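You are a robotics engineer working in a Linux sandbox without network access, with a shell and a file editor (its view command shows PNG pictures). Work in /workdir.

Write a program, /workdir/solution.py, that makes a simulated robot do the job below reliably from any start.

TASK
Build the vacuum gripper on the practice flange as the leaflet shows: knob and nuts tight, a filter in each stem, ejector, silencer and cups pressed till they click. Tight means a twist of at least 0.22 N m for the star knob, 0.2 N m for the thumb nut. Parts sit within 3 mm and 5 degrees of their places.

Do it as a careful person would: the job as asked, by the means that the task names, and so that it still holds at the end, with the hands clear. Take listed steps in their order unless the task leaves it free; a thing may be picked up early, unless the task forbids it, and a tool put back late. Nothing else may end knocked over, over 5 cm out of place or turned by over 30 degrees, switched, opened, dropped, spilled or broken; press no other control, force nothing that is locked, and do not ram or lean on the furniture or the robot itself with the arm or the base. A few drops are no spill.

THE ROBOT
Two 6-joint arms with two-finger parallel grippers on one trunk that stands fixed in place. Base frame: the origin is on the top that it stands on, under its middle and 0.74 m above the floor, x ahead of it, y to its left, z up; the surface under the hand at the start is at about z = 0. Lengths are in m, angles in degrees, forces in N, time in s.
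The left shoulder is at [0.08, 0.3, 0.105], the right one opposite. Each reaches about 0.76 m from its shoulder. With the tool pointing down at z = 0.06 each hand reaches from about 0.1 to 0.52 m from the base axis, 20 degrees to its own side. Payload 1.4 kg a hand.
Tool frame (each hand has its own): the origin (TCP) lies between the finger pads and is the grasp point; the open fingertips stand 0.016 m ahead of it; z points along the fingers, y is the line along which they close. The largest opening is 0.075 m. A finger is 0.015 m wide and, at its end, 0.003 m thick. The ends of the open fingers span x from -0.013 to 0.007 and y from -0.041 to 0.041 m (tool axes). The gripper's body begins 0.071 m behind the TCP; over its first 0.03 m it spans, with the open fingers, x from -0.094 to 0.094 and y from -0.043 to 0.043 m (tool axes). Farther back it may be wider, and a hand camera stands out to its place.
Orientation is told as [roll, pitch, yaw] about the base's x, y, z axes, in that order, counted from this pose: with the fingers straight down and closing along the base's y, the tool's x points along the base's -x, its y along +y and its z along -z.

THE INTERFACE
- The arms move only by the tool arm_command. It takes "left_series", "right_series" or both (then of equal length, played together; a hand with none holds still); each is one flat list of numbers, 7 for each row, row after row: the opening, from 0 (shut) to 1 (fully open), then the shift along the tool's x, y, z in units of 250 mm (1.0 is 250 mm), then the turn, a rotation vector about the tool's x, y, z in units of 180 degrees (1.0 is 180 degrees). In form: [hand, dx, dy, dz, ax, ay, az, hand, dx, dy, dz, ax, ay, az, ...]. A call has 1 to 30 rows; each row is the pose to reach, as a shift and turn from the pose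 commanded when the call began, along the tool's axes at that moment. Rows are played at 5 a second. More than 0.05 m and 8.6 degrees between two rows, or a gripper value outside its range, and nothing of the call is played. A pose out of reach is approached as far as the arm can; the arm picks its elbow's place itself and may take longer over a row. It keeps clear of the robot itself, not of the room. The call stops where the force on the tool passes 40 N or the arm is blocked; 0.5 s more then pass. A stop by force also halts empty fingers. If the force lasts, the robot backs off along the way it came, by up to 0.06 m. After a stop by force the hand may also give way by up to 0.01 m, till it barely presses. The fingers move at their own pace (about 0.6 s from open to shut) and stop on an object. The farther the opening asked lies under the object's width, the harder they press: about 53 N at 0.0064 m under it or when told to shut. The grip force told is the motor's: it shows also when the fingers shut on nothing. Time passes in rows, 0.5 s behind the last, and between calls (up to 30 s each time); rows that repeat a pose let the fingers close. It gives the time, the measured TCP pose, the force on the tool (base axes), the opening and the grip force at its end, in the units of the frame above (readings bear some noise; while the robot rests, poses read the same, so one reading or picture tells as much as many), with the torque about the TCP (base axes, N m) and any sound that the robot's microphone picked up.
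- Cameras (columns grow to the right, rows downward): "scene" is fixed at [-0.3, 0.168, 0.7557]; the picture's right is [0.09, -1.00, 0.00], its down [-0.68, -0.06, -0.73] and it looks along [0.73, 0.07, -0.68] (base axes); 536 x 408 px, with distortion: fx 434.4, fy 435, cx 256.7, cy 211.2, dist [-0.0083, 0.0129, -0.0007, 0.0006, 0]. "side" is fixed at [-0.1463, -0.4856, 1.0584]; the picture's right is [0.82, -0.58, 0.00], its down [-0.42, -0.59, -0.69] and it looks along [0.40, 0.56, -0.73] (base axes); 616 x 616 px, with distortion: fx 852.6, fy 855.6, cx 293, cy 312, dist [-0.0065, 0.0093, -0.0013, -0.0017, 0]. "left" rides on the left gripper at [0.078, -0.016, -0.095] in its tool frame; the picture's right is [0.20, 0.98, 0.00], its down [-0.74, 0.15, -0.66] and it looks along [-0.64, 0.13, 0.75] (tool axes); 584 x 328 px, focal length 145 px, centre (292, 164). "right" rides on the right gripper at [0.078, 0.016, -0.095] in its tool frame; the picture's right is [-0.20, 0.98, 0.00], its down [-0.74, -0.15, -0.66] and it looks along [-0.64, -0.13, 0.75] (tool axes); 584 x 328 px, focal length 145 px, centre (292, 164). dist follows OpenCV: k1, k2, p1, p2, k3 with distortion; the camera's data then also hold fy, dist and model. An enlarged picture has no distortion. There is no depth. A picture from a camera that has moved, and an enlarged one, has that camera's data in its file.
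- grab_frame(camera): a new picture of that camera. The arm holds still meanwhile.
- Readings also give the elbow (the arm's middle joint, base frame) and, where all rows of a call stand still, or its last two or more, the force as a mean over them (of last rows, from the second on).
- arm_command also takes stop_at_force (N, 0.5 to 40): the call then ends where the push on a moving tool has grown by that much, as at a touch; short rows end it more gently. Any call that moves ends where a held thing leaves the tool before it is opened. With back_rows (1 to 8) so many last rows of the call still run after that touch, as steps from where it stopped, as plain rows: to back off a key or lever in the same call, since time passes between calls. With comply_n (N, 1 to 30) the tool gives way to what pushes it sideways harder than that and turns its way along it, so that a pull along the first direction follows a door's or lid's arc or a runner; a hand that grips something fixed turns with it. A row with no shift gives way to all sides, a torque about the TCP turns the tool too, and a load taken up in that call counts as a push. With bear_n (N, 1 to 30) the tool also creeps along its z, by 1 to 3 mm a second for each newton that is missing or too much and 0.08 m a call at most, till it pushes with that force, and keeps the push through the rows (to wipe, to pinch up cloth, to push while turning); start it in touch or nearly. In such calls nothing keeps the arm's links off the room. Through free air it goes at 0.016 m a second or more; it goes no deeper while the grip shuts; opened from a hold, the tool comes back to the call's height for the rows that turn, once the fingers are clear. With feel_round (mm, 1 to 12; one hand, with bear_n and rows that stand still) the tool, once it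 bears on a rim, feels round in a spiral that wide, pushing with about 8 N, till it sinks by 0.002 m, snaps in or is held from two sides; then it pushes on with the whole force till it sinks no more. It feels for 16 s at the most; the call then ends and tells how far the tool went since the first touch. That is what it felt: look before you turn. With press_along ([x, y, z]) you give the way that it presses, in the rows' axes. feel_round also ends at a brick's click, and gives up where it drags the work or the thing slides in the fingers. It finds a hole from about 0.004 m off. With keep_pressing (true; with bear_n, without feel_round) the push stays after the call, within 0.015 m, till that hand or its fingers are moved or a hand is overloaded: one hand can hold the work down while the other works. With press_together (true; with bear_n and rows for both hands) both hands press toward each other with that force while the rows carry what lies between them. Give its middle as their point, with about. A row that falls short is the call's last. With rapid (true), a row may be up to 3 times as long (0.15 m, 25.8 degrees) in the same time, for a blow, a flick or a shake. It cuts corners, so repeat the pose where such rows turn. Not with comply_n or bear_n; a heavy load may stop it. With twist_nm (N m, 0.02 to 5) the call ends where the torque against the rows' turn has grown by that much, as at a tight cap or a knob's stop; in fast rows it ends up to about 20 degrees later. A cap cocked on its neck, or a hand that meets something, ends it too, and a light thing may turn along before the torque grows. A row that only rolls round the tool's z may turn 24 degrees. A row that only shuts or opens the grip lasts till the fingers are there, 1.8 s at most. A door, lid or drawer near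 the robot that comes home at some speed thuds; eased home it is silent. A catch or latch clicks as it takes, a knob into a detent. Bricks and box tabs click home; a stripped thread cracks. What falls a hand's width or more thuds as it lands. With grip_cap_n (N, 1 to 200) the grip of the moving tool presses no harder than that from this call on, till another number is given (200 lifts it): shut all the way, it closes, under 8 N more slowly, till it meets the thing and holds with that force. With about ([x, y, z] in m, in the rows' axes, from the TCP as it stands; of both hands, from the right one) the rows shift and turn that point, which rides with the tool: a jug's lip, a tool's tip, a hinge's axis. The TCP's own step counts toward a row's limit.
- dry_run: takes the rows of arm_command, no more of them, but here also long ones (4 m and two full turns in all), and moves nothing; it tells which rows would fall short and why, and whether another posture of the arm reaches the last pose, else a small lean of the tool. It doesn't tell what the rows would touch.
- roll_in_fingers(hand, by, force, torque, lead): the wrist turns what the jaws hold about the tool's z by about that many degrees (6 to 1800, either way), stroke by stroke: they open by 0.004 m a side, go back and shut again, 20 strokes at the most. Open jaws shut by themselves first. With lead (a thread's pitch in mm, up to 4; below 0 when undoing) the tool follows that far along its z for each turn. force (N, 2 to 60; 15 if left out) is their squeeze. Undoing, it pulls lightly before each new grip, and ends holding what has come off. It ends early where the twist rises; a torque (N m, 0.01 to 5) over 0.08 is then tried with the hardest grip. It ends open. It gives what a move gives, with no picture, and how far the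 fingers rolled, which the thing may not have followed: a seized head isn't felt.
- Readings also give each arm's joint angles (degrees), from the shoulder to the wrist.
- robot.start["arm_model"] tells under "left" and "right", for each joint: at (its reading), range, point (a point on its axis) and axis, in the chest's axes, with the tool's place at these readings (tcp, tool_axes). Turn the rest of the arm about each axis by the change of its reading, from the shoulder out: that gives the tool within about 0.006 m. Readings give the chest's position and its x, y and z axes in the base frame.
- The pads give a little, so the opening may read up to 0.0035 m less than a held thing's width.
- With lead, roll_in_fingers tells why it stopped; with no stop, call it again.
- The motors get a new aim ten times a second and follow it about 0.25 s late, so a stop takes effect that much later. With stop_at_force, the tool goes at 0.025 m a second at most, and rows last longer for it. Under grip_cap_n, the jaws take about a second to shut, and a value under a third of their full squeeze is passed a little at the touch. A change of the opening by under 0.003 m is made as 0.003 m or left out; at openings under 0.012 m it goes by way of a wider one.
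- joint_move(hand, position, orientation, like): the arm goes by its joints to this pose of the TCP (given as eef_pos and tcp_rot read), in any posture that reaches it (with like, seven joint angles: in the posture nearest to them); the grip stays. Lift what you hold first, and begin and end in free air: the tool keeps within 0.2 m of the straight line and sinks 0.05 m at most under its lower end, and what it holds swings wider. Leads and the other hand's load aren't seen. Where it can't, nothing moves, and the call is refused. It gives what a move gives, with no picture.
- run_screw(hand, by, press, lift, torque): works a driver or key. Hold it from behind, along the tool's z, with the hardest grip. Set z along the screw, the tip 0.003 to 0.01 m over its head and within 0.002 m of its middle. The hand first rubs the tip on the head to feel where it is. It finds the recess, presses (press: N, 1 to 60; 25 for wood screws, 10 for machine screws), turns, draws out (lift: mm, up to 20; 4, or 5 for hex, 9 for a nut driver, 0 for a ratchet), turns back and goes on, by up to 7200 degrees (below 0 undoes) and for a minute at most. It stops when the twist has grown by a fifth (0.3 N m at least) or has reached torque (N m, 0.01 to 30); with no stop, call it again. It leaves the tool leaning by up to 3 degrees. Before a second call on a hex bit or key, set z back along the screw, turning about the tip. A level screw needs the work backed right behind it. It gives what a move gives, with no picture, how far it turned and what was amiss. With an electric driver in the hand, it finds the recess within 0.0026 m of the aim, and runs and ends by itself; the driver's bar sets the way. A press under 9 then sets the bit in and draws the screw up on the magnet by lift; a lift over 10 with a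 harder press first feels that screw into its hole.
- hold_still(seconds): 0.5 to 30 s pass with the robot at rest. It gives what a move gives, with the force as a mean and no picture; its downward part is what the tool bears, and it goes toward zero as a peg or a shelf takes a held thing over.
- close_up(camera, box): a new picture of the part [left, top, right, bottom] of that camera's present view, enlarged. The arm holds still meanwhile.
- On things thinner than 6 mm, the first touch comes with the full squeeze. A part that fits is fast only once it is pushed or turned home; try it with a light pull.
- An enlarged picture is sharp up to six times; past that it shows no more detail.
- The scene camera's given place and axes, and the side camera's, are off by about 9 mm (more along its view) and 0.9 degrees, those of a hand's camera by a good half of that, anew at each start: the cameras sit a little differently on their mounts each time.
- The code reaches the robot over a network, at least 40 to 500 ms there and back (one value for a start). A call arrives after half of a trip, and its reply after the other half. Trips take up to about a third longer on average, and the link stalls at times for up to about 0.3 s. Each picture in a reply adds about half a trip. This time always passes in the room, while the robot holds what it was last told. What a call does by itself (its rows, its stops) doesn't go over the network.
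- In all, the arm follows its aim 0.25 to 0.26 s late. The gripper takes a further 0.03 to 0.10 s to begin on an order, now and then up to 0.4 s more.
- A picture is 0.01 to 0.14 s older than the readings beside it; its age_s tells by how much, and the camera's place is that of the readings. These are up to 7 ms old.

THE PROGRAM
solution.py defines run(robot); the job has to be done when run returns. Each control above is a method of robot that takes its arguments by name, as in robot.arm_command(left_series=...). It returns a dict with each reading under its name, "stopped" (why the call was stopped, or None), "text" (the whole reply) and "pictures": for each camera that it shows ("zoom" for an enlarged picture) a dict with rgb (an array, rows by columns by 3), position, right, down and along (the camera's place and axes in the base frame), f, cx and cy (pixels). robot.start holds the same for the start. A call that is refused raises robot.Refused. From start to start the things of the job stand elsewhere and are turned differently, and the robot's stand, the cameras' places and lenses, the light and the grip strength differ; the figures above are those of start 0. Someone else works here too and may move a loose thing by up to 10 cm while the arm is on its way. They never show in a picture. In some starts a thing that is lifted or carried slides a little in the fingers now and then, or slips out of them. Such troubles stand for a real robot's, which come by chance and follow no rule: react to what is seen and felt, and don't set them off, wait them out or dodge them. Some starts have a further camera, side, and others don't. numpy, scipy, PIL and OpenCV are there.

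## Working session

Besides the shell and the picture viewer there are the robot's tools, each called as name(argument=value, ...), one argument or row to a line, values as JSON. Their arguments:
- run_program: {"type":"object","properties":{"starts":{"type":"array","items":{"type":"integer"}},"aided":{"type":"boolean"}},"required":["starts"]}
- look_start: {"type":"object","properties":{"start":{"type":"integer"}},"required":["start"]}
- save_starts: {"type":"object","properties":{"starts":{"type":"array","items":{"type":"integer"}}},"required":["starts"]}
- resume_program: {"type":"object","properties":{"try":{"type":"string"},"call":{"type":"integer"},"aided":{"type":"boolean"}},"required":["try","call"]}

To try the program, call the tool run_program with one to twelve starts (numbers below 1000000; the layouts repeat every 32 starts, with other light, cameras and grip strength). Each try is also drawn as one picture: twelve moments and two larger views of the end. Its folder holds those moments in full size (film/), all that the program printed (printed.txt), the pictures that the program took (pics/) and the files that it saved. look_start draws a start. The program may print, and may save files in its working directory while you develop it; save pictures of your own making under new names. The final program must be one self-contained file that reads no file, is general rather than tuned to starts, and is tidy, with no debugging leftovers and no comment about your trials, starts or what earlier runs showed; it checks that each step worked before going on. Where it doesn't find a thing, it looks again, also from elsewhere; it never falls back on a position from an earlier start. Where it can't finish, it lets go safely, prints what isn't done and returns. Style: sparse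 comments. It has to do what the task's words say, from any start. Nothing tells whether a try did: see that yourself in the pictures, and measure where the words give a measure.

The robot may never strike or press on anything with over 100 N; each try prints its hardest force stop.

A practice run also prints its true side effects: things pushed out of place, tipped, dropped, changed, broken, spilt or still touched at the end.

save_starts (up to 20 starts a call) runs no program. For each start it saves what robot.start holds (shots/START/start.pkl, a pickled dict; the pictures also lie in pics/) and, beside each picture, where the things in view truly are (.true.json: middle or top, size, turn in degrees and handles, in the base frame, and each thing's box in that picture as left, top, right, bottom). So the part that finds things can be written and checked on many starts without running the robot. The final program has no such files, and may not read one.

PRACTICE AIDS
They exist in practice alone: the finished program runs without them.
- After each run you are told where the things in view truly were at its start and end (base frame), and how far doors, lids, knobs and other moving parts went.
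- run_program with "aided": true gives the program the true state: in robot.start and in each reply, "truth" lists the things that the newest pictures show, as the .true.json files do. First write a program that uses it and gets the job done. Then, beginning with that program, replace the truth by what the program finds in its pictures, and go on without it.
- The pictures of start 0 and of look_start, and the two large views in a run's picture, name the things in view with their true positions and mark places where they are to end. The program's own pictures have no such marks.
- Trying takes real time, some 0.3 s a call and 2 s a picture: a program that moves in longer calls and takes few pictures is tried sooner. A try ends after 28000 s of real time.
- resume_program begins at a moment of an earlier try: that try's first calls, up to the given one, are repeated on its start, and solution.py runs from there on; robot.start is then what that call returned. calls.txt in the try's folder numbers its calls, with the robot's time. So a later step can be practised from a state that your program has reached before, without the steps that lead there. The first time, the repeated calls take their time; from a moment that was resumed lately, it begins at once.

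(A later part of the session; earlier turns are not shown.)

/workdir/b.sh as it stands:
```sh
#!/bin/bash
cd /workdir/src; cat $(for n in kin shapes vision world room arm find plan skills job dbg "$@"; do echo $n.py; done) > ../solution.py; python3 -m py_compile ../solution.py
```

run_program(
  starts=[155,123,251,283],
)

```text
start 155: the program ran to its end; ended at 263 s after 151 calls; force stops 0; side effects: none; picture: runs/062_start155/film.png
truly, at the start (base frame, m): gripper frame middle [0.516, 0.498, 0.02], turned -110.0 degrees; cup stem middle [0.41, 0.073, 0.029], turned -137.0 degrees; filter middle [0.375, 0.109, 0.016], turned -137.0 degrees; cup stem middle [0.375, 0.04, 0.029], turned -137.0 degrees; filter middle [0.34, 0.076, 0.016], turned -137.0 degrees; cup stem middle [0.34, 0.007, 0.029], turned -137.0 degrees; filter middle [0.305, 0.043, 0.016], turned -137.0 degrees; cup stem middle [0.305, -0.026, 0.029], turned -137.0 degrees; filter middle [0.27, 0.011, 0.016], turned -137.0 degrees; keeper plate middle [0.78, 0.349, 0.016], turned -41.0 degrees; keeper plate middle [0.834, 0.302, 0.016], turned -41.0 degrees; star knob middle [0.312, 0.222, 0.008], turned -125.0 degrees; suction cup middle [0.466, 0.125, 0.018], turned -105.0 degrees; suction cup middle [0.293, 0.146, 0.018], turned -147.0 degrees; suction cup middle [0.247, 0.094, 0.018], turned -146.0 degrees; suction cup middle [0.189, 0.051, 0.018], turned -119.0 degrees
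truly, at the end (base frame, m): gripper frame middle [0.444, 0.507, 0.02], turned -152.0 degrees; cup stem middle [0.41, 0.073, 0.029], turned -137.0 degrees; filter middle [0.375, 0.109, 0.016], turned -137.0 degrees; cup stem middle [0.375, 0.04, 0.029], turned -137.0 degrees; filter middle [0.34, 0.076, 0.016], turned -137.0 degrees; cup stem middle [0.34, 0.007, 0.029], turned -137.0 degrees; filter middle [0.305, 0.043, 0.016], turned -137.0 degrees; cup stem middle [0.305, -0.026, 0.029], turned -137.0 degrees; filter middle [0.27, 0.011, 0.016], turned -137.0 degrees; keeper plate middle [0.321, 0.338, 0.004], turned -81.0 degrees; keeper plate middle [0.236, 0.469, 0.004], turned -46.0 degrees; star knob middle [0.312, 0.222, 0.008], turned -125.0 degrees; suction cup middle [0.466, 0.125, 0.018], turned -105.0 degrees; suction cup middle [0.293, 0.146, 0.018], turned -147.0 degrees; suction cup middle [0.247, 0.094, 0.018], turned -146.0 degrees; suction cup middle [0.189, 0.051, 0.018], turned -119.0 degrees
left out of reach: []
calls 151 real 262 cpu 69

start 123: the program ran to its end; ended at 254 s after 135 calls; force stops 0; side effects: none; picture: runs/062_start123/film.png
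truly, at the start (base frame, m): gripper frame middle [0.516, 0.498, 0.02], turned -110.0 degrees; cup stem middle [0.41, 0.073, 0.029], turned -137.0 degrees; filter middle [0.375, 0.109, 0.016], turned -137.0 degrees; cup stem middle [0.375, 0.04, 0.029], turned -137.0 degrees; filter middle [0.34, 0.076, 0.016], turned -137.0 degrees; cup stem middle [0.34, 0.007, 0.029], turned -137.0 degrees; filter middle [0.305, 0.043, 0.016], turned -137.0 degrees; cup stem middle [0.305, -0.026, 0.029], turned -137.0 degrees; filter middle [0.27, 0.011, 0.016], turned -137.0 degrees; keeper plate middle [0.78, 0.349, 0.016], turned -41.0 degrees; keeper plate middle [0.834, 0.302, 0.016], turned -41.0 degrees; star knob middle [0.312, 0.222, 0.008], turned -125.0 degrees; suction cup middle [0.466, 0.125, 0.018], turned -105.0 degrees; suction cup middle [0.293, 0.146, 0.018], turned -147.0 degrees; suction cup middle [0.247, 0.094, 0.018], turned -146.0 degrees; suction cup middle [0.189, 0.051, 0.018], turned -119.0 degrees
truly, at the end (base frame, m): gripper frame middle [0.443, 0.506, 0.02], turned -152.0 degrees; cup stem middle [0.41, 0.073, 0.029], turned -137.0 degrees; filter middle [0.375, 0.109, 0.016], turned -137.0 degrees; cup stem middle [0.375, 0.04, 0.029], turned -137.0 degrees; filter middle [0.34, 0.076, 0.016], turned -137.0 degrees; cup stem middle [0.34, 0.007, 0.029], turned -137.0 degrees; filter middle [0.305, 0.043, 0.016], turned -137.0 degrees; cup stem middle [0.305, -0.026, 0.029], turned -137.0 degrees; filter middle [0.27, 0.011, 0.016], turned -137.0 degrees; keeper plate middle [0.322, 0.34, 0.004], turned -82.0 degrees; keeper plate middle [0.24, 0.472, 0.004], turned -47.0 degrees; star knob middle [0.312, 0.222, 0.008], turned -125.0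 degrees; suction cup middle [0.466, 0.125, 0.018], turned -105.0 degrees; suction cup middle [0.293, 0.146, 0.018], turned -147.0 degrees; suction cup middle [0.247, 0.094, 0.018], turned -146.0 degrees; suction cup middle [0.189, 0.051, 0.018], turned -119.0 degrees
left out of reach: []
calls 135 real 256 cpu 75

start 251: the program ran to its end; ended at 258 s after 152 calls; force stops 0; side effects: none; picture: runs/062_start251/film.png
truly, at the start (base frame, m): gripper frame middle [0.516, 0.498, 0.02], turned -110.0 degrees; cup stem middle [0.41, 0.073, 0.029], turned -137.0 degrees; filter middle [0.375, 0.109, 0.016], turned -137.0 degrees; cup stem middle [0.375, 0.04, 0.029], turned -137.0 degrees; filter middle [0.34, 0.076, 0.016], turned -137.0 degrees; cup stem middle [0.34, 0.007, 0.029], turned -137.0 degrees; filter middle [0.305, 0.043, 0.016], turned -137.0 degrees; cup stem middle [0.305, -0.026, 0.029], turned -137.0 degrees; filter middle [0.27, 0.011, 0.016], turned -137.0 degrees; keeper plate middle [0.78, 0.349, 0.016], turned -41.0 degrees; keeper plate middle [0.834, 0.302, 0.016], turned -41.0 degrees; star knob middle [0.312, 0.222, 0.008], turned -125.0 degrees; suction cup middle [0.466, 0.125, 0.018], turned -105.0 degrees; suction cup middle [0.293, 0.146, 0.018], turned -147.0 degrees; suction cup middle [0.247, 0.094, 0.018], turned -146.0 degrees; suction cup middle [0.189, 0.051, 0.018], turned -119.0 degrees
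truly, at the end (base frame, m): gripper frame middle [0.443, 0.465, 0.02], turned -132.0 degrees; cup stem middle [0.41, 0.073, 0.029], turned -137.0 degrees; filter middle [0.375, 0.109, 0.016], turned -137.0 degrees; cup stem middle [0.375, 0.04, 0.029], turned -137.0 degrees; filter middle [0.34, 0.076, 0.016], turned -137.0 degrees; cup stem middle [0.34, 0.007, 0.029], turned -137.0 degrees; filter middle [0.305, 0.043, 0.016], turned -137.0 degrees; cup stem middle [0.305, -0.026, 0.029], turned -137.0 degrees; filter middle [0.27, 0.011, 0.016], turned -137.0 degrees; keeper plate middle [0.363, 0.509, 0.004], turned -56.0 degrees; keeper plate middle [0.295, 0.315, 0.004], turned -62.0 degrees; star knob middle [0.312, 0.222, 0.008], turned -125.0 degrees; suction cup middle [0.466, 0.125, 0.018], turned -105.0 degrees; suction cup middle [0.293, 0.146, 0.018], turned -147.0 degrees; suction cup middle [0.247, 0.094, 0.018], turned -146.0 degrees; suction cup middle [0.189, 0.051, 0.018], turned -119.0 degrees
left out of reach: []
calls 152 real 253 cpu 63

start 283: the program ran to its end; ended at 240 s after 136 calls; force stops 0; side effects: none; picture: runs/062_start283/film.png
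truly, at the start (base frame, m): gripper frame middle [0.516, 0.498, 0.02], turned -110.0 degrees; cup stem middle [0.41, 0.073, 0.029], turned -137.0 degrees; filter middle [0.375, 0.109, 0.016], turned -137.0 degrees; cup stem middle [0.375, 0.04, 0.029], turned -137.0 degrees; filter middle [0.34, 0.076, 0.016], turned -137.0 degrees; cup stem middle [0.34, 0.007, 0.029], turned -137.0 degrees; filter middle [0.305, 0.043, 0.016], turned -137.0 degrees; cup stem middle [0.305, -0.026, 0.029], turned -137.0 degrees; filter middle [0.27, 0.011, 0.016], turned -137.0 degrees; keeper plate middle [0.78, 0.349, 0.016], turned -41.0 degrees; keeper plate middle [0.834, 0.302, 0.016], turned -41.0 degrees; star knob middle [0.312, 0.222, 0.008], turned -125.0 degrees; suction cup middle [0.466, 0.125, 0.018], turned -105.0 degrees; suction cup middle [0.293, 0.146, 0.018], turned -147.0 degrees; suction cup middle [0.247, 0.094, 0.018], turned -146.0 degrees; suction cup middle [0.189, 0.051, 0.018], turned -119.0 degrees
truly, at the end (base frame, m): gripper frame middle [0.445, 0.466, 0.02], turned -132.0 degrees; cup stem middle [0.41, 0.073, 0.029], turned -137.0 degrees; filter middle [0.375, 0.109, 0.016], turned -137.0 degrees; cup stem middle [0.375, 0.04, 0.029], turned -137.0 degrees; filter middle [0.34, 0.076, 0.016], turned -137.0 degrees; cup stem middle [0.34, 0.007, 0.029], turned -137.0 degrees; filter middle [0.305, 0.043, 0.016], turned -137.0 degrees; cup stem middle [0.305, -0.026, 0.029], turned -137.0 degrees; filter middle [0.27, 0.011, 0.016], turned -137.0 degrees; keeper plate middle [0.366, 0.511, 0.004], turned -55.0 degrees; keeper plate middle [0.295, 0.317, 0.004], turned -61.0 degrees; star knob middle [0.312, 0.222, 0.008], turned -125.0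 degrees; suction cup middle [0.466, 0.125, 0.018], turned -105.0 degrees; suction cup middle [0.293, 0.146, 0.018], turned -147.0 degrees; suction cup middle [0.247, 0.094, 0.018], turned -146.0 degrees; suction cup middle [0.189, 0.051, 0.018], turned -119.0 degrees
left out of reach: []
calls 136 real 239 cpu 59
```

```bash
cd /workdir; ./b.sh; cp solution.py old/solution_063.py
```

```text
(no output)
```

run_program(
  starts=[152,153,154,315,156,157,158,159,160,161,162,163],
)

```text
start 152: the program ran to its end; ended at 1632 s after 971 calls; force stops 0; side effects: none; picture: runs/063_start152/film.png
truly, at the start (base frame, m): gripper frame middle [0.592, 0.501, 0.02], turned -159.0 degrees; cup stem middle [0.456, 0.03, 0.029], turned -136.0 degrees; filter middle [0.422, 0.066, 0.016], turned -136.0 degrees; cup stem middle [0.422, -0.003, 0.029], turned -136.0 degrees; filter middle [0.387, 0.033, 0.016], turned -136.0 degrees; cup stem middle [0.387, -0.036, 0.029], turned -136.0 degrees; filter middle [0.353, 0.0, 0.016], turned -136.0 degrees; cup stem middle [0.353, -0.069, 0.029], turned -136.0 degrees; filter middle [0.318, -0.033, 0.016], turned -136.0 degrees; keeper plate middle [0.717, 0.4, 0.016], turned -29.0 degrees; keeper plate middle [0.78, 0.366, 0.016], turned -29.0 degrees; star knob middle [0.247, 0.31, 0.008], turned -134.0 degrees; suction cup middle [0.455, 0.143, 0.018], turned -162.0 degrees; suction cup middle [0.363, 0.19, 0.018], turned -96.0 degrees; suction cup middle [0.305, 0.106, 0.018], turned -148.0 degrees; suction cup middle [0.231, 0.056, 0.018], turned -125.0 degrees
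truly, at the end (base frame, m): gripper frame middle [0.487, 0.295, 0.062], turned -135.0 degrees; cup stem middle [0.513, 0.392, 0.073], turned -91.0 degrees; filter middle [0.513, 0.392, 0.098], turned -81.0 degrees; cup stem middle [0.461, 0.199, 0.073], turned -111.0 degrees; cup stem middle [0.39, 0.269, 0.073], turned -95.0 degrees; filter middle [0.39, 0.269, 0.098], turned -96.0 degrees; cup stem middle [0.584, 0.322, 0.073], turned -82.0 degrees; filter middle [0.461, 0.198, 0.098], turned -98.0 degrees; keeper plate middle [0.426, 0.234, 0.066], turned -135.0 degrees; keeper plate middle [0.549, 0.357, 0.066], turned -135.0 degrees; star knob middle [0.486, 0.295, 0.066], turned -135.0 degrees; suction cup middle [0.39, 0.269, 0.107], turned 158.0 degrees; suction cup middle [0.584, 0.322, 0.107], turned -73.0 degrees; suction cup middle [0.461, 0.199, 0.107], turned -120.0 degrees; suction cup middle [0.513, 0.392, 0.107], turned -63.0 degrees; thumb nut middle [0.425, 0.234, 0.078], turned -56.0 degrees
keeper: the fingers missed the keeper
keeper: the keeper was not where it had been
cup: the arm stopped (stopped in row 2 (left hand): the arm was blocked; the commanded pose is now the measured one)
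The gripper is built.
calls 971 real 1782 cpu 138

start 153: the program ran to its end; ended at 1762 s after 883 calls; force stops 0; side effects: none; picture: runs/063_start153/film.png
truly, at the start (base frame, m): gripper frame middle [0.505, 0.493, 0.02], turned -112.0 degrees; cup stem middle [0.406, 0.058, 0.029], turned -122.0 degrees; filter middle [0.363, 0.085, 0.016], turned -122.0 degrees; cup stem middle [0.38, 0.018, 0.029], turned -122.0 degrees; filter middle [0.338, 0.044, 0.016], turned -122.0 degrees; cup stem middle [0.355, -0.023, 0.029], turned -122.0 degrees; filter middle [0.312, 0.004, 0.016], turned -122.0 degrees; cup stem middle [0.329, -0.063, 0.029], turned -122.0 degrees; filter middle [0.287, -0.037, 0.016], turned -122.0 degrees; keeper plate middle [0.718, 0.381, 0.016], turned -17.0 degrees; keeper plate middle [0.787, 0.36, 0.016], turned -17.0 degrees; star knob middle [0.298, 0.24, 0.008], turned -157.0 degrees; suction cup middle [0.316, 0.146, 0.018], turned -108.0 degrees; suction cup middle [0.255, 0.101, 0.018], turned -142.0 degrees; suction cup middle [0.18, 0.073, 0.018], turned -125.0 degrees; suction cup middle [0.076, 0.06, 0.018], turned -137.0 degrees
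truly, at the end (base frame, m): gripper frame middle [0.45, 0.26, 0.062], turned -135.0 degrees; cup stem middle [0.425, 0.162, 0.073], turned -107.0 degrees; filter middle [0.354, 0.233, 0.098], turned -99.0 degrees; cup stem middle [0.477, 0.356, 0.073], turned -71.0 degrees; filter middle [0.425, 0.162, 0.098], turned -100.0 degrees; cup stem middle [0.354, 0.233, 0.073], turned -88.0 degrees; filter middle [0.477, 0.356, 0.098], turned -66.0 degrees; cup stem middle [0.547, 0.286, 0.073], turned -71.0 degrees; keeper plate middle [0.512, 0.321, 0.066], turned -135.0 degrees; keeper plate middle [0.389, 0.197, 0.066], turned -135.0 degrees; star knob middle [0.451, 0.26, 0.066], turned -93.0 degrees; suction cup middle [0.425, 0.162, 0.107], turned -95.0 degrees; suction cup middle [0.547, 0.286, 0.107], turned -103.0 degrees; suction cup middle [0.477, 0.356, 0.107], turned -55.0 degrees; suction cup middle [0.354, 0.233, 0.107], turned -2.0 degrees; thumb nut middle [0.512, 0.321, 0.078], turned -91.0 degrees
The gripper is built.
calls 883 real 1855 cpu 109

start 154: the program ran to its end; ended at 1567 s after 908 calls; force stops 0; side effects: none; picture: runs/063_start154/film.png
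truly, at the start (base frame, m): gripper frame middle [0.533, 0.511, 0.02], turned -147.0 degrees; cup stem middle [0.465, 0.072, 0.029], turned -127.0 degrees; filter middle [0.425, 0.102, 0.016], turned -127.0 degrees; cup stem middle [0.436, 0.034, 0.029], turned -127.0 degrees; filter middle [0.396, 0.063, 0.016], turned -127.0 degrees; cup stem middle [0.408, -0.005, 0.029], turned -127.0 degrees; filter middle [0.368, 0.025, 0.016], turned -127.0 degrees; cup stem middle [0.379, -0.043, 0.029], turned -127.0 degrees; filter middle [0.339, -0.013, 0.016], turned -127.0 degrees; keeper plate middle [0.698, 0.377, 0.016], turned -20.0 degrees; keeper plate middle [0.765, 0.352, 0.016], turned -20.0 degrees; star knob middle [0.29, 0.278, 0.008], turned -151.0 degrees; suction cup middle [0.477, 0.19, 0.018], turned -160.0 degrees; suction cup middle [0.357, 0.181, 0.018], turned -103.0 degrees; suction cup middle [0.206, 0.056, 0.018], turned -167.0 degrees; suction cup middle [0.129, 0.118, 0.018], turned -159.0 degrees
truly, at the end (base frame, m): gripper frame middle [0.451, 0.26, 0.062], turned -135.0 degrees; cup stem middle [0.355, 0.234, 0.073], turned -110.0 degrees; filter middle [0.355, 0.234, 0.098], turned -81.0 degrees; cup stem middle [0.549, 0.285, 0.073], turned -93.0 degrees; filter middle [0.425, 0.163, 0.098], turned -112.0 degrees; cup stem middle [0.425, 0.163, 0.073], turned -106.0 degrees; filter middle [0.479, 0.357, 0.098], turned -76.0 degrees; cup stem middle [0.479, 0.356, 0.073], turned -71.0 degrees; filter middle [0.549, 0.285, 0.098], turned -80.0 degrees; keeper plate middle [0.391, 0.199, 0.066], turned -135.0 degrees; keeper plate middle [0.514, 0.321, 0.066], turned -135.0 degrees; star knob middle [0.451, 0.26, 0.066], turned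 -96.0 degrees; suction cup middle [0.425, 0.163, 0.107], turned -152.0 degrees; suction cup middle [0.479, 0.356, 0.107], turned -68.0 degrees; suction cup middle [0.549, 0.285, 0.107], turned -108.0 degrees; suction cup middle [0.355, 0.234, 0.107], turned -57.0 degrees
The gripper is built.
calls 908 real 1695 cpu 111

start 315: the program ran to its end; ended at 1826 s after 979 calls; force stops 0; side effects: none; picture: runs/063_start315/film.png
truly, at the start (base frame, m): gripper frame middle [0.516, 0.498, 0.02], turned -110.0 degrees; cup stem middle [0.41, 0.073, 0.029], turned -137.0 degrees; filter middle [0.375, 0.109, 0.016], turned -137.0 degrees; cup stem middle [0.375, 0.04, 0.029], turned -137.0 degrees; filter middle [0.34, 0.076, 0.016], turned -137.0 degrees; cup stem middle [0.34, 0.007, 0.029], turned -137.0 degrees; filter middle [0.305, 0.043, 0.016], turned -137.0 degrees; cup stem middle [0.305, -0.026, 0.029], turned -137.0 degrees; filter middle [0.27, 0.011, 0.016], turned -137.0 degrees; keeper plate middle [0.78, 0.349, 0.016], turned -41.0 degrees; keeper plate middle [0.834, 0.302, 0.016], turned -41.0 degrees; star knob middle [0.312, 0.222, 0.008], turned -125.0 degrees; suction cup middle [0.466, 0.125, 0.018], turned -105.0 degrees; suction cup middle [0.293, 0.146, 0.018], turned -147.0 degrees; suction cup middle [0.247, 0.094, 0.018], turned -146.0 degrees; suction cup middle [0.189, 0.051, 0.018], turned -119.0 degrees
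truly, at the end (base frame, m): gripper frame middle [0.486, 0.295, 0.062], turned -135.0 degrees; cup stem middle [0.513, 0.391, 0.073], turned -92.0 degrees; filter middle [0.46, 0.198, 0.098], turned -120.0 degrees; cup stem middle [0.39, 0.269, 0.073], turned -112.0 degrees; filter middle [0.514, 0.391, 0.098], turned -86.0 degrees; cup stem middle [0.584, 0.321, 0.073], turned -88.0 degrees; filter middle [0.39, 0.269, 0.098], turned -95.0 degrees; cup stem middle [0.46, 0.198, 0.073], turned -97.0 degrees; filter middle [0.584, 0.321, 0.098], turned -80.0 degrees; keeper plate middle [0.549, 0.356, 0.066], turned -136.0 degrees; keeper plate middle [0.425, 0.233, 0.066], turned -135.0 degrees; star knob middle [0.486, 0.295, 0.066], turned -55.0 degrees; suction cup middle [0.39, 0.269, 0.107], turned -55.0 degrees; suction cup middle [0.584, 0.321, 0.107], turned -110.0 degrees; suction cup middle [0.514, 0.391, 0.107], turned -86.0 degrees; suction cup middle [0.46, 0.198, 0.107], turned -69.0 degrees
keeper: the arm stopped (stopped in row 7 (left hand): the held thing left the tool; the commanded pose is now the measured one)
The gripper is built.
calls 979 real 1898 cpu 165

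start 156: the program ran to its end; ended at 1680 s after 883 calls; force stops 0; side effects: none; picture: runs/063_start156/film.png
truly, at the start (base frame, m): gripper frame middle [0.501, 0.474, 0.02], turned -120.0 degrees; cup stem middle [0.482, 0.116, 0.029], turned -143.0 degrees; filter middle [0.452, 0.156, 0.016], turned -143.0 degrees; cup stem middle [0.444, 0.087, 0.029], turned -143.0 degrees; filter middle [0.414, 0.127, 0.016], turned -143.0 degrees; cup stem middle [0.406, 0.058, 0.029], turned -143.0 degrees; filter middle [0.376, 0.098, 0.016], turned -143.0 degrees; cup stem middle [0.368, 0.029, 0.029], turned -143.0 degrees; filter middle [0.338, 0.068, 0.016], turned -143.0 degrees; keeper plate middle [0.691, 0.479, 0.016], turned -46.0 degrees; keeper plate middle [0.741, 0.427, 0.016], turned -46.0 degrees; star knob middle [0.35, 0.238, 0.008], turned -124.0 degrees; suction cup middle [0.295, 0.172, 0.018], turned -112.0 degrees; suction cup middle [0.253, 0.114, 0.018], turned -137.0 degrees; suction cup middle [0.24, -0.017, 0.018], turned -116.0 degrees; suction cup middle [0.146, 0.036, 0.018], turned -155.0 degrees
truly, at the end (base frame, m): gripper frame middle [0.451, 0.26, 0.062], turned -135.0 degrees; cup stem middle [0.477, 0.357, 0.073], turned -111.0 degrees; filter middle [0.548, 0.286, 0.098], turned -125.0 degrees; cup stem middle [0.425, 0.163, 0.073], turned -132.0 degrees; filter middle [0.354, 0.234, 0.098], turned 155.0 degrees; cup stem middle [0.548, 0.286, 0.073], turned -109.0 degrees; filter middle [0.425, 0.163, 0.098], turned -130.0 degrees; cup stem middle [0.354, 0.234, 0.073], turned -115.0 degrees; filter middle [0.477, 0.357, 0.098], turned -95.0 degrees; keeper plate middle [0.39, 0.199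, 0.066], turned -135.0 degrees; keeper plate middle [0.513, 0.321, 0.066], turned -135.0 degrees; star knob middle [0.451, 0.26, 0.066], turned -71.0 degrees; suction cup middle [0.477, 0.357, 0.107], turned -74.0 degrees; suction cup middle [0.354, 0.234, 0.107], turned -106.0 degrees; suction cup middle [0.425, 0.163, 0.107], turned -76.0 degrees; suction cup middle [0.548, 0.286, 0.107], turned -84.0 degrees
The gripper is built.
calls 883 real 1787 cpu 127

start 157: the program ran to its end; ended at 1592 s after 917 calls; force stops 0; side effects: none; picture: runs/063_start157/film.png
truly, at the start (base frame, m): gripper frame middle [0.543, 0.462, 0.02], turned -160.0 degrees; cup stem middle [0.454, 0.022, 0.029], turned -142.0 degrees; filter middle [0.423, 0.062, 0.016], turned -142.0 degrees; cup stem middle [0.416, -0.007, 0.029], turned -142.0 degrees; filter middle [0.385, 0.032, 0.016], turned -142.0 degrees; cup stem middle [0.378, -0.037, 0.029], turned -142.0 degrees; filter middle [0.347, 0.002, 0.016], turned -142.0 degrees; cup stem middle [0.34, -0.067, 0.029], turned -142.0 degrees; filter middle [0.309, -0.027, 0.016], turned -142.0 degrees; keeper plate middle [0.663, 0.348, 0.016], turned -23.0 degrees; keeper plate middle [0.729, 0.32, 0.016], turned -23.0 degrees; star knob middle [0.244, 0.278, 0.008], turned -116.0 degrees; suction cup middle [0.345, 0.194, 0.018], turned -145.0 degrees; suction cup middle [0.326, 0.114, 0.018], turned -114.0 degrees; suction cup middle [0.149, 0.122, 0.018], turned -106.0 degrees; suction cup middle [0.202, 0.018, 0.018], turned -164.0 degrees
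truly, at the end (base frame, m): gripper frame middle [0.451, 0.26, 0.062], turned -135.0 degrees; cup stem middle [0.354, 0.233, 0.073], turned -119.0 degrees; filter middle [0.549, 0.286, 0.098], turned -110.0 degrees; cup stem middle [0.477, 0.357, 0.073], turned -93.0 degrees; filter middle [0.426, 0.162, 0.098], turned -123.0 degrees; cup stem middle [0.425, 0.163, 0.073], turned -116.0 degrees; filter middle [0.355, 0.233, 0.098], turned -109.0 degrees; cup stem middle [0.548, 0.286, 0.073], turned -90.0 degrees; filter middle [0.478, 0.357, 0.098], turned -80.0 degrees; keeper plate middle [0.513, 0.321, 0.066], turned -135.0 degrees; keeper plate middle [0.39, 0.197, 0.066], turned -135.0 degrees; star knob middle [0.451, 0.26, 0.066], turned -88.0 degrees; suction cup middle [0.548, 0.286, 0.107], turned -127.0 degrees; suction cup middle [0.425, 0.163, 0.107], turned -98.0 degrees; suction cup middle [0.354, 0.233, 0.107], turned -98.0 degrees; suction cup middle [0.477, 0.357, 0.107], turned -96.0 degrees
frame: the arm stopped (stopped in row 5 (left hand): the held thing left the tool; the commanded pose is now the measured one)
keeper: the arm stopped (stopped in row 7 (left hand): the held thing left the tool; the commanded pose is now the measured one)
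The gripper is built.
calls 917 real 1782 cpu 114

start 158: the program ran to its end; ended at 1662 s after 950 calls; force stops 0; side effects: none; picture: runs/063_start158/film.png
truly, at the start (base frame, m): gripper frame middle [0.535, 0.511, 0.02], turned -115.0 degrees; cup stem middle [0.453, 0.037, 0.029], turned -145.0 degrees; filter middle [0.424, 0.078, 0.016], turned -145.0 degrees; cup stem middle [0.413, 0.009, 0.029], turned -145.0 degrees; filter middle [0.385, 0.05, 0.016], turned -145.0 degrees; cup stem middle [0.374, -0.018, 0.029], turned -145.0 degrees; filter middle [0.345, 0.023, 0.016], turned -145.0 degrees; cup stem middle [0.335, -0.046, 0.029], turned -145.0 degrees; filter middle [0.306, -0.005, 0.016], turned -145.0 degrees; keeper plate middle [0.768, 0.479, 0.016], turned -56.0 degrees; keeper plate middle [0.809, 0.42, 0.016], turned -56.0 degrees; star knob middle [0.403, 0.313, 0.008], turned -152.0 degrees; suction cup middle [0.386, 0.196, 0.018], turned -111.0 degrees; suction cup middle [0.303, 0.162, 0.018], turned -96.0 degrees; suction cup middle [0.235, 0.103, 0.018], turned -164.0 degrees; suction cup middle [0.182, -0.009, 0.018], turned -152.0 degrees
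truly, at the end (base frame, m): gripper frame middle [0.486, 0.295, 0.062], turned -135.0 degrees; cup stem middle [0.389, 0.269, 0.073], turned -118.0 degrees; filter middle [0.39, 0.27, 0.098], turned -120.0 degrees; cup stem middle [0.583, 0.322, 0.073], turned -103.0 degrees; filter middle [0.583, 0.322, 0.098], turned -105.0 degrees; cup stem middle [0.46, 0.199, 0.073], turned -114.0 degrees; filter middle [0.512, 0.392, 0.098], turned -90.0 degrees; cup stem middle [0.512, 0.392, 0.073], turned -82.0 degrees; filter middle [0.46, 0.199, 0.098], turned -109.0 degrees; keeper plate middle [0.425, 0.234, 0.066], turned -135.0 degrees; keeper plate middle [0.547, 0.357, 0.066], turned -135.0 degrees; star knob middle [0.486, 0.295, 0.066], turned -40.0 degrees; suction cup middle [0.389, 0.269, 0.107], turned -141.0 degrees; suction cup middle [0.583, 0.322, 0.107], turned -67.0 degrees; suction cup middle [0.512, 0.392, 0.107], turned -102.0 degrees; suction cup middle [0.46, 0.199, 0.107], turned -97.0 degrees
The gripper is built.
calls 950 real 1802 cpu 149

start 159: the program ran to its end; ended at 1500 s after 845 calls; force stops 0; side effects: none; picture: runs/063_start159/film.png
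truly, at the start (base frame, m): gripper frame middle [0.432, 0.474, 0.02], turned -116.0 degrees; cup stem middle [0.417, 0.069, 0.029], turned -138.0 degrees; filter middle [0.383, 0.106, 0.016], turned -138.0 degrees; cup stem middle [0.381, 0.037, 0.029], turned -138.0 degrees; filter middle [0.348, 0.074, 0.016], turned -138.0 degrees; cup stem middle [0.346, 0.005, 0.029], turned -138.0 degrees; filter middle [0.312, 0.042, 0.016], turned -138.0 degrees; cup stem middle [0.31, -0.027, 0.029], turned -138.0 degrees; filter middle [0.277, 0.01, 0.016], turned -138.0 degrees; keeper plate middle [0.69, 0.418, 0.016], turned -78.0 degrees; keeper plate middle [0.705, 0.348, 0.016], turned -78.0 degrees; star knob middle [0.297, 0.325, 0.008], turned -170.0 degrees; suction cup middle [0.33, 0.258, 0.018], turned -102.0 degrees; suction cup middle [0.23, 0.188, 0.018], turned -120.0 degrees; suction cup middle [0.183, 0.079, 0.018], turned -145.0 degrees; suction cup middle [0.097, 0.004, 0.018], turned -129.0 degrees
truly, at the end (base frame, m): gripper frame middle [0.451, 0.26, 0.062], turned -135.0 degrees; cup stem middle [0.548, 0.286, 0.073], turned -107.0 degrees; filter middle [0.549, 0.286, 0.098], turned -109.0 degrees; cup stem middle [0.477, 0.356, 0.073], turned -92.0 degrees; filter middle [0.354, 0.234, 0.098], turned -112.0 degrees; cup stem middle [0.354, 0.234, 0.073], turned -104.0 degrees; cup stem middle [0.425, 0.163, 0.073], turned -106.0 degrees; keeper plate middle [0.39, 0.198, 0.066], turned -135.0 degrees; keeper plate middle [0.513, 0.321, 0.066], turned -135.0 degrees; star knob middle [0.451, 0.26, 0.066], turned -128.0 degrees; suction cup middle [0.548, 0.286, 0.107], turned -96.0 degrees; suction cup middle [0.425, 0.163, 0.107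], turned -136.0 degrees; suction cup middle [0.477, 0.356, 0.107], turned -75.0 degrees; suction cup middle [0.354, 0.234, 0.107], turned 33.0 degrees; thumb nut middle [0.513, 0.321, 0.078], turned -166.0 degrees; thumb nut middle [0.389, 0.198, 0.078], turned -62.0 degrees
keeper: the keeper was not where it had been
The gripper is built.
calls 845 real 1602 cpu 102

start 160: the program ran to its end; ended at 1559 s after 915 calls; force stops 0; side effects: none; picture: runs/063_start160/film.png
truly, at the start (base frame, m): gripper frame middle [0.612, 0.511, 0.02], turned -167.0 degrees; cup stem middle [0.458, 0.109, 0.029], turned -120.0 degrees; filter middle [0.414, 0.134, 0.016], turned -120.0 degrees; cup stem middle [0.434, 0.067, 0.029], turned -120.0 degrees; filter middle [0.39, 0.092, 0.016], turned -120.0 degrees; cup stem middle [0.41, 0.026, 0.029], turned -120.0 degrees; filter middle [0.367, 0.05, 0.016], turned -120.0 degrees; cup stem middle [0.386, -0.016, 0.029], turned -120.0 degrees; filter middle [0.343, 0.009, 0.016], turned -120.0 degrees; keeper plate middle [0.754, 0.437, 0.016], turned -47.0 degrees; keeper plate middle [0.803, 0.384, 0.016], turned -47.0 degrees; star knob middle [0.214, 0.264, 0.008], turned -124.0 degrees; suction cup middle [0.334, 0.231, 0.018], turned -146.0 degrees; suction cup middle [0.301, 0.128, 0.018], turned -155.0 degrees; suction cup middle [0.226, 0.064, 0.018], turned -155.0 degrees; suction cup middle [0.169, -0.046, 0.018], turned -143.0 degrees
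truly, at the end (base frame, m): gripper frame middle [0.451, 0.26, 0.062], turned -135.0 degrees; cup stem middle [0.549, 0.286, 0.073], turned -95.0 degrees; filter middle [0.355, 0.234, 0.098], turned 161.0 degrees; cup stem middle [0.425, 0.163, 0.073], turned -108.0 degrees; filter middle [0.425, 0.163, 0.098], turned -108.0 degrees; cup stem middle [0.354, 0.234, 0.073], turned -94.0 degrees; filter middle [0.478, 0.357, 0.098], turned -72.0 degrees; cup stem middle [0.478, 0.357, 0.073], turned -68.0 degrees; filter middle [0.549, 0.286, 0.098], turned -76.0 degrees; keeper plate middle [0.513, 0.322, 0.066], turned -135.0 degrees; keeper plate middle [0.39, 0.199, 0.066], turned -135.0 degrees; star knob middle [0.451, 0.26, 0.066], turned -122.0 degrees; suction cup middle [0.354, 0.234, 0.107], turned -146.0 degrees; suction cup middle [0.549, 0.286, 0.107], turned -121.0 degrees; suction cup middle [0.425, 0.163, 0.107], turned -122.0 degrees; suction cup middle [0.478, 0.357, 0.107], turned -64.0 degrees
knob: the fingers missed the knob
knob: the knob was not where it had been
filter: a pose lies out of reach
The gripper is built.
calls 915 real 1755 cpu 123

start 161: the program ran to its end; ended at 1586 s after 955 calls; force stops 0; side effects: none; picture: runs/063_start161/film.png
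truly, at the start (base frame, m): gripper frame middle [0.493, 0.444, 0.02], turned -111.0 degrees; cup stem middle [0.477, 0.132, 0.029], turned -118.0 degrees; filter middle [0.432, 0.156, 0.016], turned -118.0 degrees; cup stem middle [0.454, 0.09, 0.029], turned -118.0 degrees; filter middle [0.41, 0.113, 0.016], turned -118.0 degrees; cup stem middle [0.432, 0.047, 0.029], turned -118.0 degrees; filter middle [0.388, 0.071, 0.016], turned -118.0 degrees; cup stem middle [0.41, 0.005, 0.029], turned -118.0 degrees; filter middle [0.365, 0.028, 0.016], turned -118.0 degrees; keeper plate middle [0.67, 0.361, 0.016], turned -24.0 degrees; keeper plate middle [0.736, 0.332, 0.016], turned -24.0 degrees; star knob middle [0.253, 0.221, 0.008], turned -105.0 degrees; suction cup middle [0.342, 0.259, 0.018], turned -165.0 degrees; suction cup middle [0.305, 0.128, 0.018], turned -143.0 degrees; suction cup middle [0.173, 0.166, 0.018], turned -140.0 degrees; suction cup middle [0.249, -0.038, 0.018], turned -175.0 degrees
truly, at the end (base frame, m): gripper frame middle [0.451, 0.26, 0.062], turned -135.0 degrees; cup stem middle [0.478, 0.356, 0.073], turned -89.0 degrees; filter middle [0.549, 0.285, 0.098], turned -99.0 degrees; cup stem middle [0.354, 0.234, 0.073], turned -102.0 degrees; filter middle [0.354, 0.234, 0.098], turned -147.0 degrees; cup stem middle [0.548, 0.285, 0.073], turned -85.0 degrees; filter middle [0.425, 0.163, 0.098], turned -102.0 degrees; cup stem middle [0.425, 0.163, 0.073], turned -98.0 degrees; filter middle [0.478, 0.356, 0.098], turned -68.0 degrees; keeper plate middle [0.514, 0.32, 0.066], turned -135.0 degrees; keeper plate middle [0.389, 0.199, 0.066], turned -135.0 degrees; star knob middle [0.451, 0.26, 0.066], turned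 -116.0 degrees; suction cup middle [0.548, 0.285, 0.107], turned -159.0 degrees; suction cup middle [0.478, 0.356, 0.107], turned -99.0 degrees; suction cup middle [0.354, 0.234, 0.107], turned -147.0 degrees; suction cup middle [0.425, 0.163, 0.107], turned -134.0 degrees
knob: the knob was not where it had been
The gripper is built.
calls 955 real 1789 cpu 137

start 162: the program ran to its end; ended at 1659 s after 900 calls; force stops 0; side effects: none; picture: runs/063_start162/film.png
truly, at the start (base frame, m): gripper frame middle [0.532, 0.465, 0.02], turned -137.0 degrees; cup stem middle [0.464, 0.112, 0.029], turned -140.0 degrees; filter middle [0.432, 0.15, 0.016], turned -140.0 degrees; cup stem middle [0.428, 0.081, 0.029], turned -140.0 degrees; filter middle [0.396, 0.119, 0.016], turned -140.0 degrees; cup stem middle [0.391, 0.05, 0.029], turned -140.0 degrees; filter middle [0.359, 0.088, 0.016], turned -140.0 degrees; cup stem middle [0.355, 0.019, 0.029], turned -140.0 degrees; filter middle [0.323, 0.057, 0.016], turned -140.0 degrees; keeper plate middle [0.686, 0.374, 0.016], turned -43.0 degrees; keeper plate middle [0.738, 0.324, 0.016], turned -43.0 degrees; star knob middle [0.313, 0.329, 0.008], turned -118.0 degrees; suction cup middle [0.281, 0.256, 0.018], turned -129.0 degrees; suction cup middle [0.331, 0.173, 0.018], turned -109.0 degrees; suction cup middle [0.195, 0.058, 0.018], turned -120.0 degrees; suction cup middle [0.104, -0.01, 0.018], turned -144.0 degrees
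truly, at the end (base frame, m): gripper frame middle [0.451, 0.26, 0.062], turned -135.0 degrees; cup stem middle [0.424, 0.163, 0.073], turned -135.0 degrees; filter middle [0.548, 0.285, 0.098], turned -121.0 degrees; cup stem middle [0.354, 0.234, 0.073], turned -121.0 degrees; filter middle [0.354, 0.234, 0.098], turned -155.0 degrees; cup stem middle [0.478, 0.356, 0.073], turned -95.0 degrees; filter middle [0.424, 0.162, 0.098], turned -125.0 degrees; cup stem middle [0.548, 0.285, 0.073], turned -101.0 degrees; filter middle [0.478, 0.357, 0.098], turned -89.0 degrees; keeper plate middle [0.513, 0.321, 0.066], turned -135.0 degrees; keeper plate middle [0.39, 0.198, 0.066], turned -135.0 degrees; star knob middle [0.451, 0.26, 0.066], turned -82.0 degrees; suction cup middle [0.478, 0.356, 0.107], turned -108.0 degrees; suction cup middle [0.424, 0.163, 0.107], turned -179.0 degrees; suction cup middle [0.548, 0.285, 0.107], turned -60.0 degrees; suction cup middle [0.354, 0.234, 0.107], turned 11.0 degrees
keeper: the arm stopped (stopped in row 5 (left hand): the held thing left the tool; the commanded pose is now the measured one)
The gripper is built.
calls 900 real 1749 cpu 122

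start 163: the program ran to its end; ended at 1584 s after 783 calls; force stops 0; side effects: none; picture: runs/063_start163/film.png
truly, at the start (base frame, m): gripper frame middle [0.253, 0.376, 0.02], turned -99.0 degrees; cup stem middle [0.399, -0.014, 0.029], turned -95.0 degrees; filter middle [0.349, -0.01, 0.016], turned -95.0 degrees; cup stem middle [0.395, -0.062, 0.029], turned -95.0 degrees; filter middle [0.345, -0.058, 0.016], turned -95.0 degrees; cup stem middle [0.391, -0.11, 0.029], turned -95.0 degrees; filter middle [0.341, -0.105, 0.016], turned -95.0 degrees; cup stem middle [0.387, -0.157, 0.029], turned -95.0 degrees; filter middle [0.337, -0.153, 0.016], turned -95.0 degrees; keeper plate middle [0.381, 0.499, 0.016], turned -5.0 degrees; keeper plate middle [0.453, 0.492, 0.016], turned -5.0 degrees; star knob middle [0.172, 0.107, 0.008], turned -68.0 degrees; suction cup middle [0.202, -0.012, 0.018], turned -90.0 degrees; suction cup middle [0.261, -0.099, 0.018], turned -90.0 degrees; suction cup middle [0.191, -0.161, 0.018], turned -71.0 degrees; suction cup middle [0.173, -0.231, 0.018], turned -100.0 degrees
truly, at the end (base frame, m): gripper frame middle [0.285, 0.153, 0.062], turned -90.0 degrees; cup stem middle [0.334, 0.066, 0.073], turned -92.0 degrees; filter middle [0.335, 0.24, 0.098], turned -74.0 degrees; cup stem middle [0.235, 0.066, 0.073], turned -101.0 degrees; filter middle [0.335, 0.066, 0.098], turned -83.0 degrees; cup stem middle [0.335, 0.24, 0.073], turned -56.0 degrees; filter middle [0.235, 0.066, 0.098], turned -92.0 degrees; cup stem middle [0.235, 0.24, 0.073], turned -29.0 degrees; filter middle [0.236, 0.24, 0.098], turned -40.0 degrees; keeper plate middle [0.285, 0.066, 0.066],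 turned -90.0 degrees; keeper plate middle [0.286, 0.239, 0.066], turned -90.0 degrees; star knob middle [0.285, 0.152, 0.066], turned 54.0 degrees; suction cup middle [0.334, 0.066, 0.107], turned -64.0 degrees; suction cup middle [0.335, 0.24, 0.107], turned -38.0 degrees; suction cup middle [0.235, 0.066, 0.107], turned -50.0 degrees; suction cup middle [0.235, 0.24, 0.107], turned 21.0 degrees
The gripper is built.
calls 783 real 1697 cpu 99
```

```bash
cd /workdir; for s in 315 157 162 160 152; do echo == $s; grep -v "candidate\|route\|   look\|stroke \|guess\|patch\|loosened\|  at \|drawn\|leaflet\|press " runs/063_start$s/notes.txt | grep -B5 -A3 "TROUBLE" | grep -v "STOP" | cut -c1-160 ; done
```

```text
== 315
[400 748] ===== keeper 7 real 811 cpu 103
[407 762] take keeper [-0.43 -0.3  -0.44] [-0.6 -1.   0.2]
[408 764] took keeper 0.0327 [ 2.3  0.  16.6] [-163.9   -0.    90. ]
[411 767] lifted [ 2.1  0.1 17.2] [-164.   -0.   90.] [ 0.4  0.  -0.9]
[412 770] TROUBLE the arm stopped (stopped in row 7 (left hand): the held thing left the tool; the commanded pose is now the measured one)
[418 776] found keeper left [336.8 409.5   0.6] [ 0.2 -0.3 96.5]
[423 783] take keeper [0.15 0.07 0.65] [-0.3  1.   3.2]
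[424 784] took keeper 0.0327 [ 1.9  0.  15.8] [-157.9    0.    90. ]
== 157
[118 173] lifted [-1.1  0.2 20.7] [177.3   5.5 155.2] [-0.1  0.1 -1.5]
[130 194] take frame [-0.21 -0.53 -2.63] [-0.1 -0.2  0.8]
[131 196] took frame 0.0479 [ 4.7 -0.  21.3] [-180.    22.3   -0. ]
[134 199] lifted [ 5.3  0.1 21.4] [-180.    22.2   -0.1] [-0.3 -0.5 -3.5]
[135 201] TROUBLE the arm stopped (stopped in row 5 (left hand): the held thing left the tool; the commanded pose is now the measured one)
[141 206] found frame left [539.4 464.6   0.1] [  -0.    -0.  -160.5]
[146 216] take frame [-0.67  0.41  0.75] [-0.4 -0.1  0.4]
[147 218] took frame 0.048 [ 3.8  0.  17. ] [180.   27.9   0. ]
--
[387 641] ===== keeper 7 real 714 cpu 57
[394 654] take keeper [-0.28 -1.26 -0.8 ] [0.1 0.6 0.4]
[395 656] took keeper 0.0328 [ 2.4 -0.  16.7] [-163.9    0.    90. ]
[398 659] lifted [ 2.9 -0.2 16.5] [-163.7    0.3   90.1] [-0.6 -0.5 -1.6]
[399 661] HEARD thud stopped in row 7 (left hand): the held thing left the tool; the commanded pose is now the measured one
[399 661] TROUBLE the arm stopped (stopped in row 7 (left hand): the held thing left the tool; the commanded pose is now the measured one)
[405 666] found keeper left [423.6 419.5   0.7] [ 0.2 -0.4 96.8]
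[410 674] take keeper [1.23 0.32 0.64] [-0.5 -0.2 -0.1]
[411 675] took keeper 0.0328 [ 1.4  0.  16.8] [-147.1    0.    90. ]
== 162
[374 672] inspect keeper 0.88 [ 0.1  0.1 -0. ] [   0.1    0.2 -179.9]
[374 672] ===== keeper 7 real 713 cpu 56
[381 686] take keeper [-0.03  0.72 -0.22] [-0.1 -0.2 -1.1]
[382 687] took keeper 0.0326 [ 0.9  0.  16.5] [-163.9    0.    90. ]
[383 689] TROUBLE the arm stopped (stopped in row 5 (left hand): the held thing left the tool; the commanded pose is now the measured one)
[389 694] found keeper left [265.1 415.1   1. ] [  0.3  -0.  118.1]
[394 702] take keeper [0.9  0.55 0.49] [0.  0.2 0.9]
[395 703] took keeper 0.0326 [ 0.8  0.  15.8] [-158.4   -0.    90. ]
== 160
[121 174] took frame 0.048 [ 4.3  0.  18.1] [180.   37.1  -0. ]
[124 177] lifted [ 4.5  0.1 18.3] [-179.8   37.2    0.1] [ 0.1 -0.5 -4.1]
[142 205] inspect frame 0.93 [-0.1  0.2  1. ] [ 0.2  0.  -0. ]
[142 205] ===== knob 1 real 283 cpu 35
[150 219] take knob [-2.57  0.62 -1.5 ] [ 0.2 -0.6  0.1]
[151 220] TROUBLE the fingers missed the knob
[164 232] found stray knob [207.3 325.4   0.2] [0. 0. 0.]
[164 232] TROUBLE the knob was not where it had been
[172 243] take knob [ 0.55 -0.86  1.41] [-0.2 -0.1  1.2]
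[173 245] took knob 0.0347 [ 0.1 -0.  17.9] [ 177.9   -1.5 -125.2]
[176 248] lifted [-0.   0.2 18.2] [ 177.6   -1.5 -125.2] [0.4 0.9 0.1]
--
[672 1182] inspect ejector 0.54 [-0.  -0.   0.3] [-0.   0.1 69.1]
[672 1182] ===== filter 12 real 1340 cpu 86
[678 1193] take filter [-1.    0.55 -0.36] [ 0.3 -0.1  0.4]
[679 1194] took filter 0.0105 [ 9.1 -0.  31.9] [ 158.8   -6.1 -105.4]
[682 1197] lifted [ 9.4  0.  31.5] [ 160.    -6.  -105.5] [0.8 1.1 0. ]
[682 1197] TROUBLE a pose lies out of reach
[703 1226] take filter [ 0.22 -0.29  1.2 ] [0.  0.7 0.6]
[704 1227] took filter 0.0105 [ 8.9 -0.  29.7] [ 153.    -7.6 -104.6]
[707 1230] lifted [ 9.2  0.3 29.7] [ 153.9   -8.  -104.5] [-0.1 -0.3 -1. ]
== 152
[355 581] took stem 0.0208 [ 7.7  0.  32. ] [164.    0.1 -89.8]
[358 584] lifted [ 7.4  0.2 31.5] [164.2   0.1 -89.8] [-0.3 -0.5 -0.4]
[372 605] inspect stem 0.91 [ 0.2 -0.   0.7] [ 0.1  0.1 39.5]
[372 605] ===== keeper 6 real 676 cpu 65
[377 612] take keeper [ 0.79  0.76 -0.22] [-0.1 -0.8  0.6]
[378 613] TROUBLE the fingers missed the keeper
[387 621] found keeper left [278.7 405.4   0.9] [  0.4  -0.8 105.8]
[387 621] TROUBLE the keeper was not where it had been
[397 638] take keeper [-1.32  1.32 -0.51] [-0.1 -1.1  0.1]
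[398 639] took keeper 0.0326 [ 6.  -0.  16.6] [-138.9   -0.    90. ]
[401 642] lifted [ 5.6  0.1 16.5] [-139.    -0.1   90. ] [ 0.9  0.5 -0.8]
--
[819 1372] take cup [-0.27  0.31  1.27] [-0.3 -0.5  0.2]
[820 1374] took cup 0.0346 [10.2 -0.  24.7] [-165.4  -34.6  155.3]
[823 1377] lifted [10.  -0.  24.9] [-165.2  -34.7  155.3] [-0.3 -0.5  0.1]
[828 1386]    slid [ 0.87  0.83  0.83 -0.06 -0.09]
[848 1418] HEARD snap stopped in row 2 (left hand): the arm was blocked; the commanded pose is now the measured one
[848 1418] TROUBLE the arm stopped (stopped in row 2 (left hand): the arm was blocked; the commanded pose is now the measured one)
[852 1422] inspect cup 1.00 [-0.3  0.2 -0.3] [  0.2   0.5 157.5]
[852 1422] ===== cup 17 real 1549 cpu 117
[860 1439] take cup [ 3.57 -3.79  0.77] [-1.1  0.5  0.1]
```

```bash
cd /workdir; grep -n "^\[67[2-9]\|^\[68[0-4]\|^\[69[5-9]" runs/063_start160/notes.txt | grep -v "candidate\|guess\|patch" | cut -c1-170; grep -n "def joints_for" -B2 -A22 src/world.py; grep -n "def inverse" -A32 src/kin.py
```

```text
469:[672 1182]    loosened ejector 0.54 -> 0.55
470:[672 1182]    look left flan98/173 stem95/22 ejec54/145 fram98/136 nut73/86 keep85/42 knob64/90 x2 4 
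471:[672 1182] inspect ejector 0.54 [-0.  -0.   0.3] [-0.   0.1 69.1]
472:[672 1182] ===== filter 12 real 1340 cpu 86
473:[672 1182] chose left filter [341.8   5.5   4.5] [  -0.4    0.  -119.7] cost 0.32 tilt 22 stroke 0
474:[672 1182] route [(0, 1), (1, 7)] cost 10 worst 0.37
475:[674 1187]    look left tray100/116 filt95/20 filt92/39 filt92/41 x2 13 
476:[677 1191]    look left filt95/21 filt94/39 x2 5 
477:[678 1193] take filter [-1.    0.55 -0.36] [ 0.3 -0.1  0.4]
478:[679 1194] took filter 0.0105 [ 9.1 -0.  31.9] [ 158.8   -6.1 -105.4]
479:[682 1197]    look left tray100/39 filt91/57 x2 2 
480:[682 1197] lifted [ 9.4  0.  31.5] [ 160.    -6.  -105.5] [0.8 1.1 0. ]
481:[682 1197] TROUBLE a pose lies out of reach
482:[684 1199] route [(0, 7)] cost 2 worst 0.00
488:[695 1217]   at [ 0.  -0.2  0.6] [ 0.1 -0.2  0. ] [-0.9  0.4  5.9]
489:[698 1220] chose left filter [341.9   5.7   4.7] [  -0.5    0.  -119.8] cost 0.37 tilt 28 stroke 0
490:[698 1220] route [(0, 7)] cost 2 worst 0.00
110-        self.local = self.model(q) @ inv(forward(self.hand, q)) @ read
111-
112:    def joints_for(self, T):
113-        """The joint readings at which the tool truly has this pose, or None."""
114-        goal = inverse(self.hand, nudged(nudged(T, -self.values[24:]), np.r_[0, 0, 0, -self.values[3:6]], foot(self.hand)))
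115-        if goal is None or goal[2] < STRAIGHTEST:
116-            return None
117-        q = goal + max(0, 0.8 - goal[2]) * np.array([0, -0.5, 1, -0.5, 0, 0])
118-        for turn in range(24):
119-            miss = goal - self.true_joints(q)
120-            q = q + (miss if turn < 5 else miss / 2)
121-            if np.abs(miss).max() < 3e-4:
122-                return q
123-        return None
124-
125-    def own_motion(self, at):
126-        points, axes, _ = chain(self.hand, self.true_joints(self.q))
127-        J = turns(axes, at - points) @ self.joint_terms(self.q)
128-        J[:, 3:6] = turns(np.eye(3), at - foot(self.hand))
129-        return np.hstack([J, np.eye(6)[:, :3], turns(np.eye(3), at - self.p)])
130-
131-    def motion(self, n, at):
132-        J = np.zeros((6, n))
133-        J[:, self.terms] = self.own_motion(at)
134-        return J
148:def inverse(hand, T):
149-    """Joint vector for a tool pose (limits unchecked), or None if it lies too far."""
150-    R = T[:3, :3]
151-    c = T[:3, 3] - R @ [CRANK, 0, HAND] - foot(hand)
152-    q0 = math.atan2(c[1], c[0])
153-    L = rz(-q0) @ R
154-    q4 = math.asin(max(-1.0, min(1.0, L[1, 2])))
155-    pitch = math.atan2(L[0, 2], L[2, 2]) % (2 * math.pi)
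156-    E = (ry(pitch) @ rx(-q4)).T @ L
157-    q5 = -math.atan2(E[1, 0], E[0, 0])
158-    r = math.hypot(c[0], c[1]) - 0.02 - WRIST * math.sin(pitch)
159-    h = c[2] - WRIST * math.cos(pitch)
160-    cos = (r * r + h * h - UPPER ** 2 - FORE ** 2) / (2 * UPPER * FORE)
161-    if abs(cos) > 1:
162-        return None
163-    bend = math.acos(cos)
164-    q1 = math.atan2(r, h) - math.atan2(FORE * math.sin(bend), UPPER + FORE * math.cos(bend))
165-    q2 = bend + FORE_BEND
166-    return np.array([q0, q1, q2, pitch - q1 - q2, q4, q5])
```

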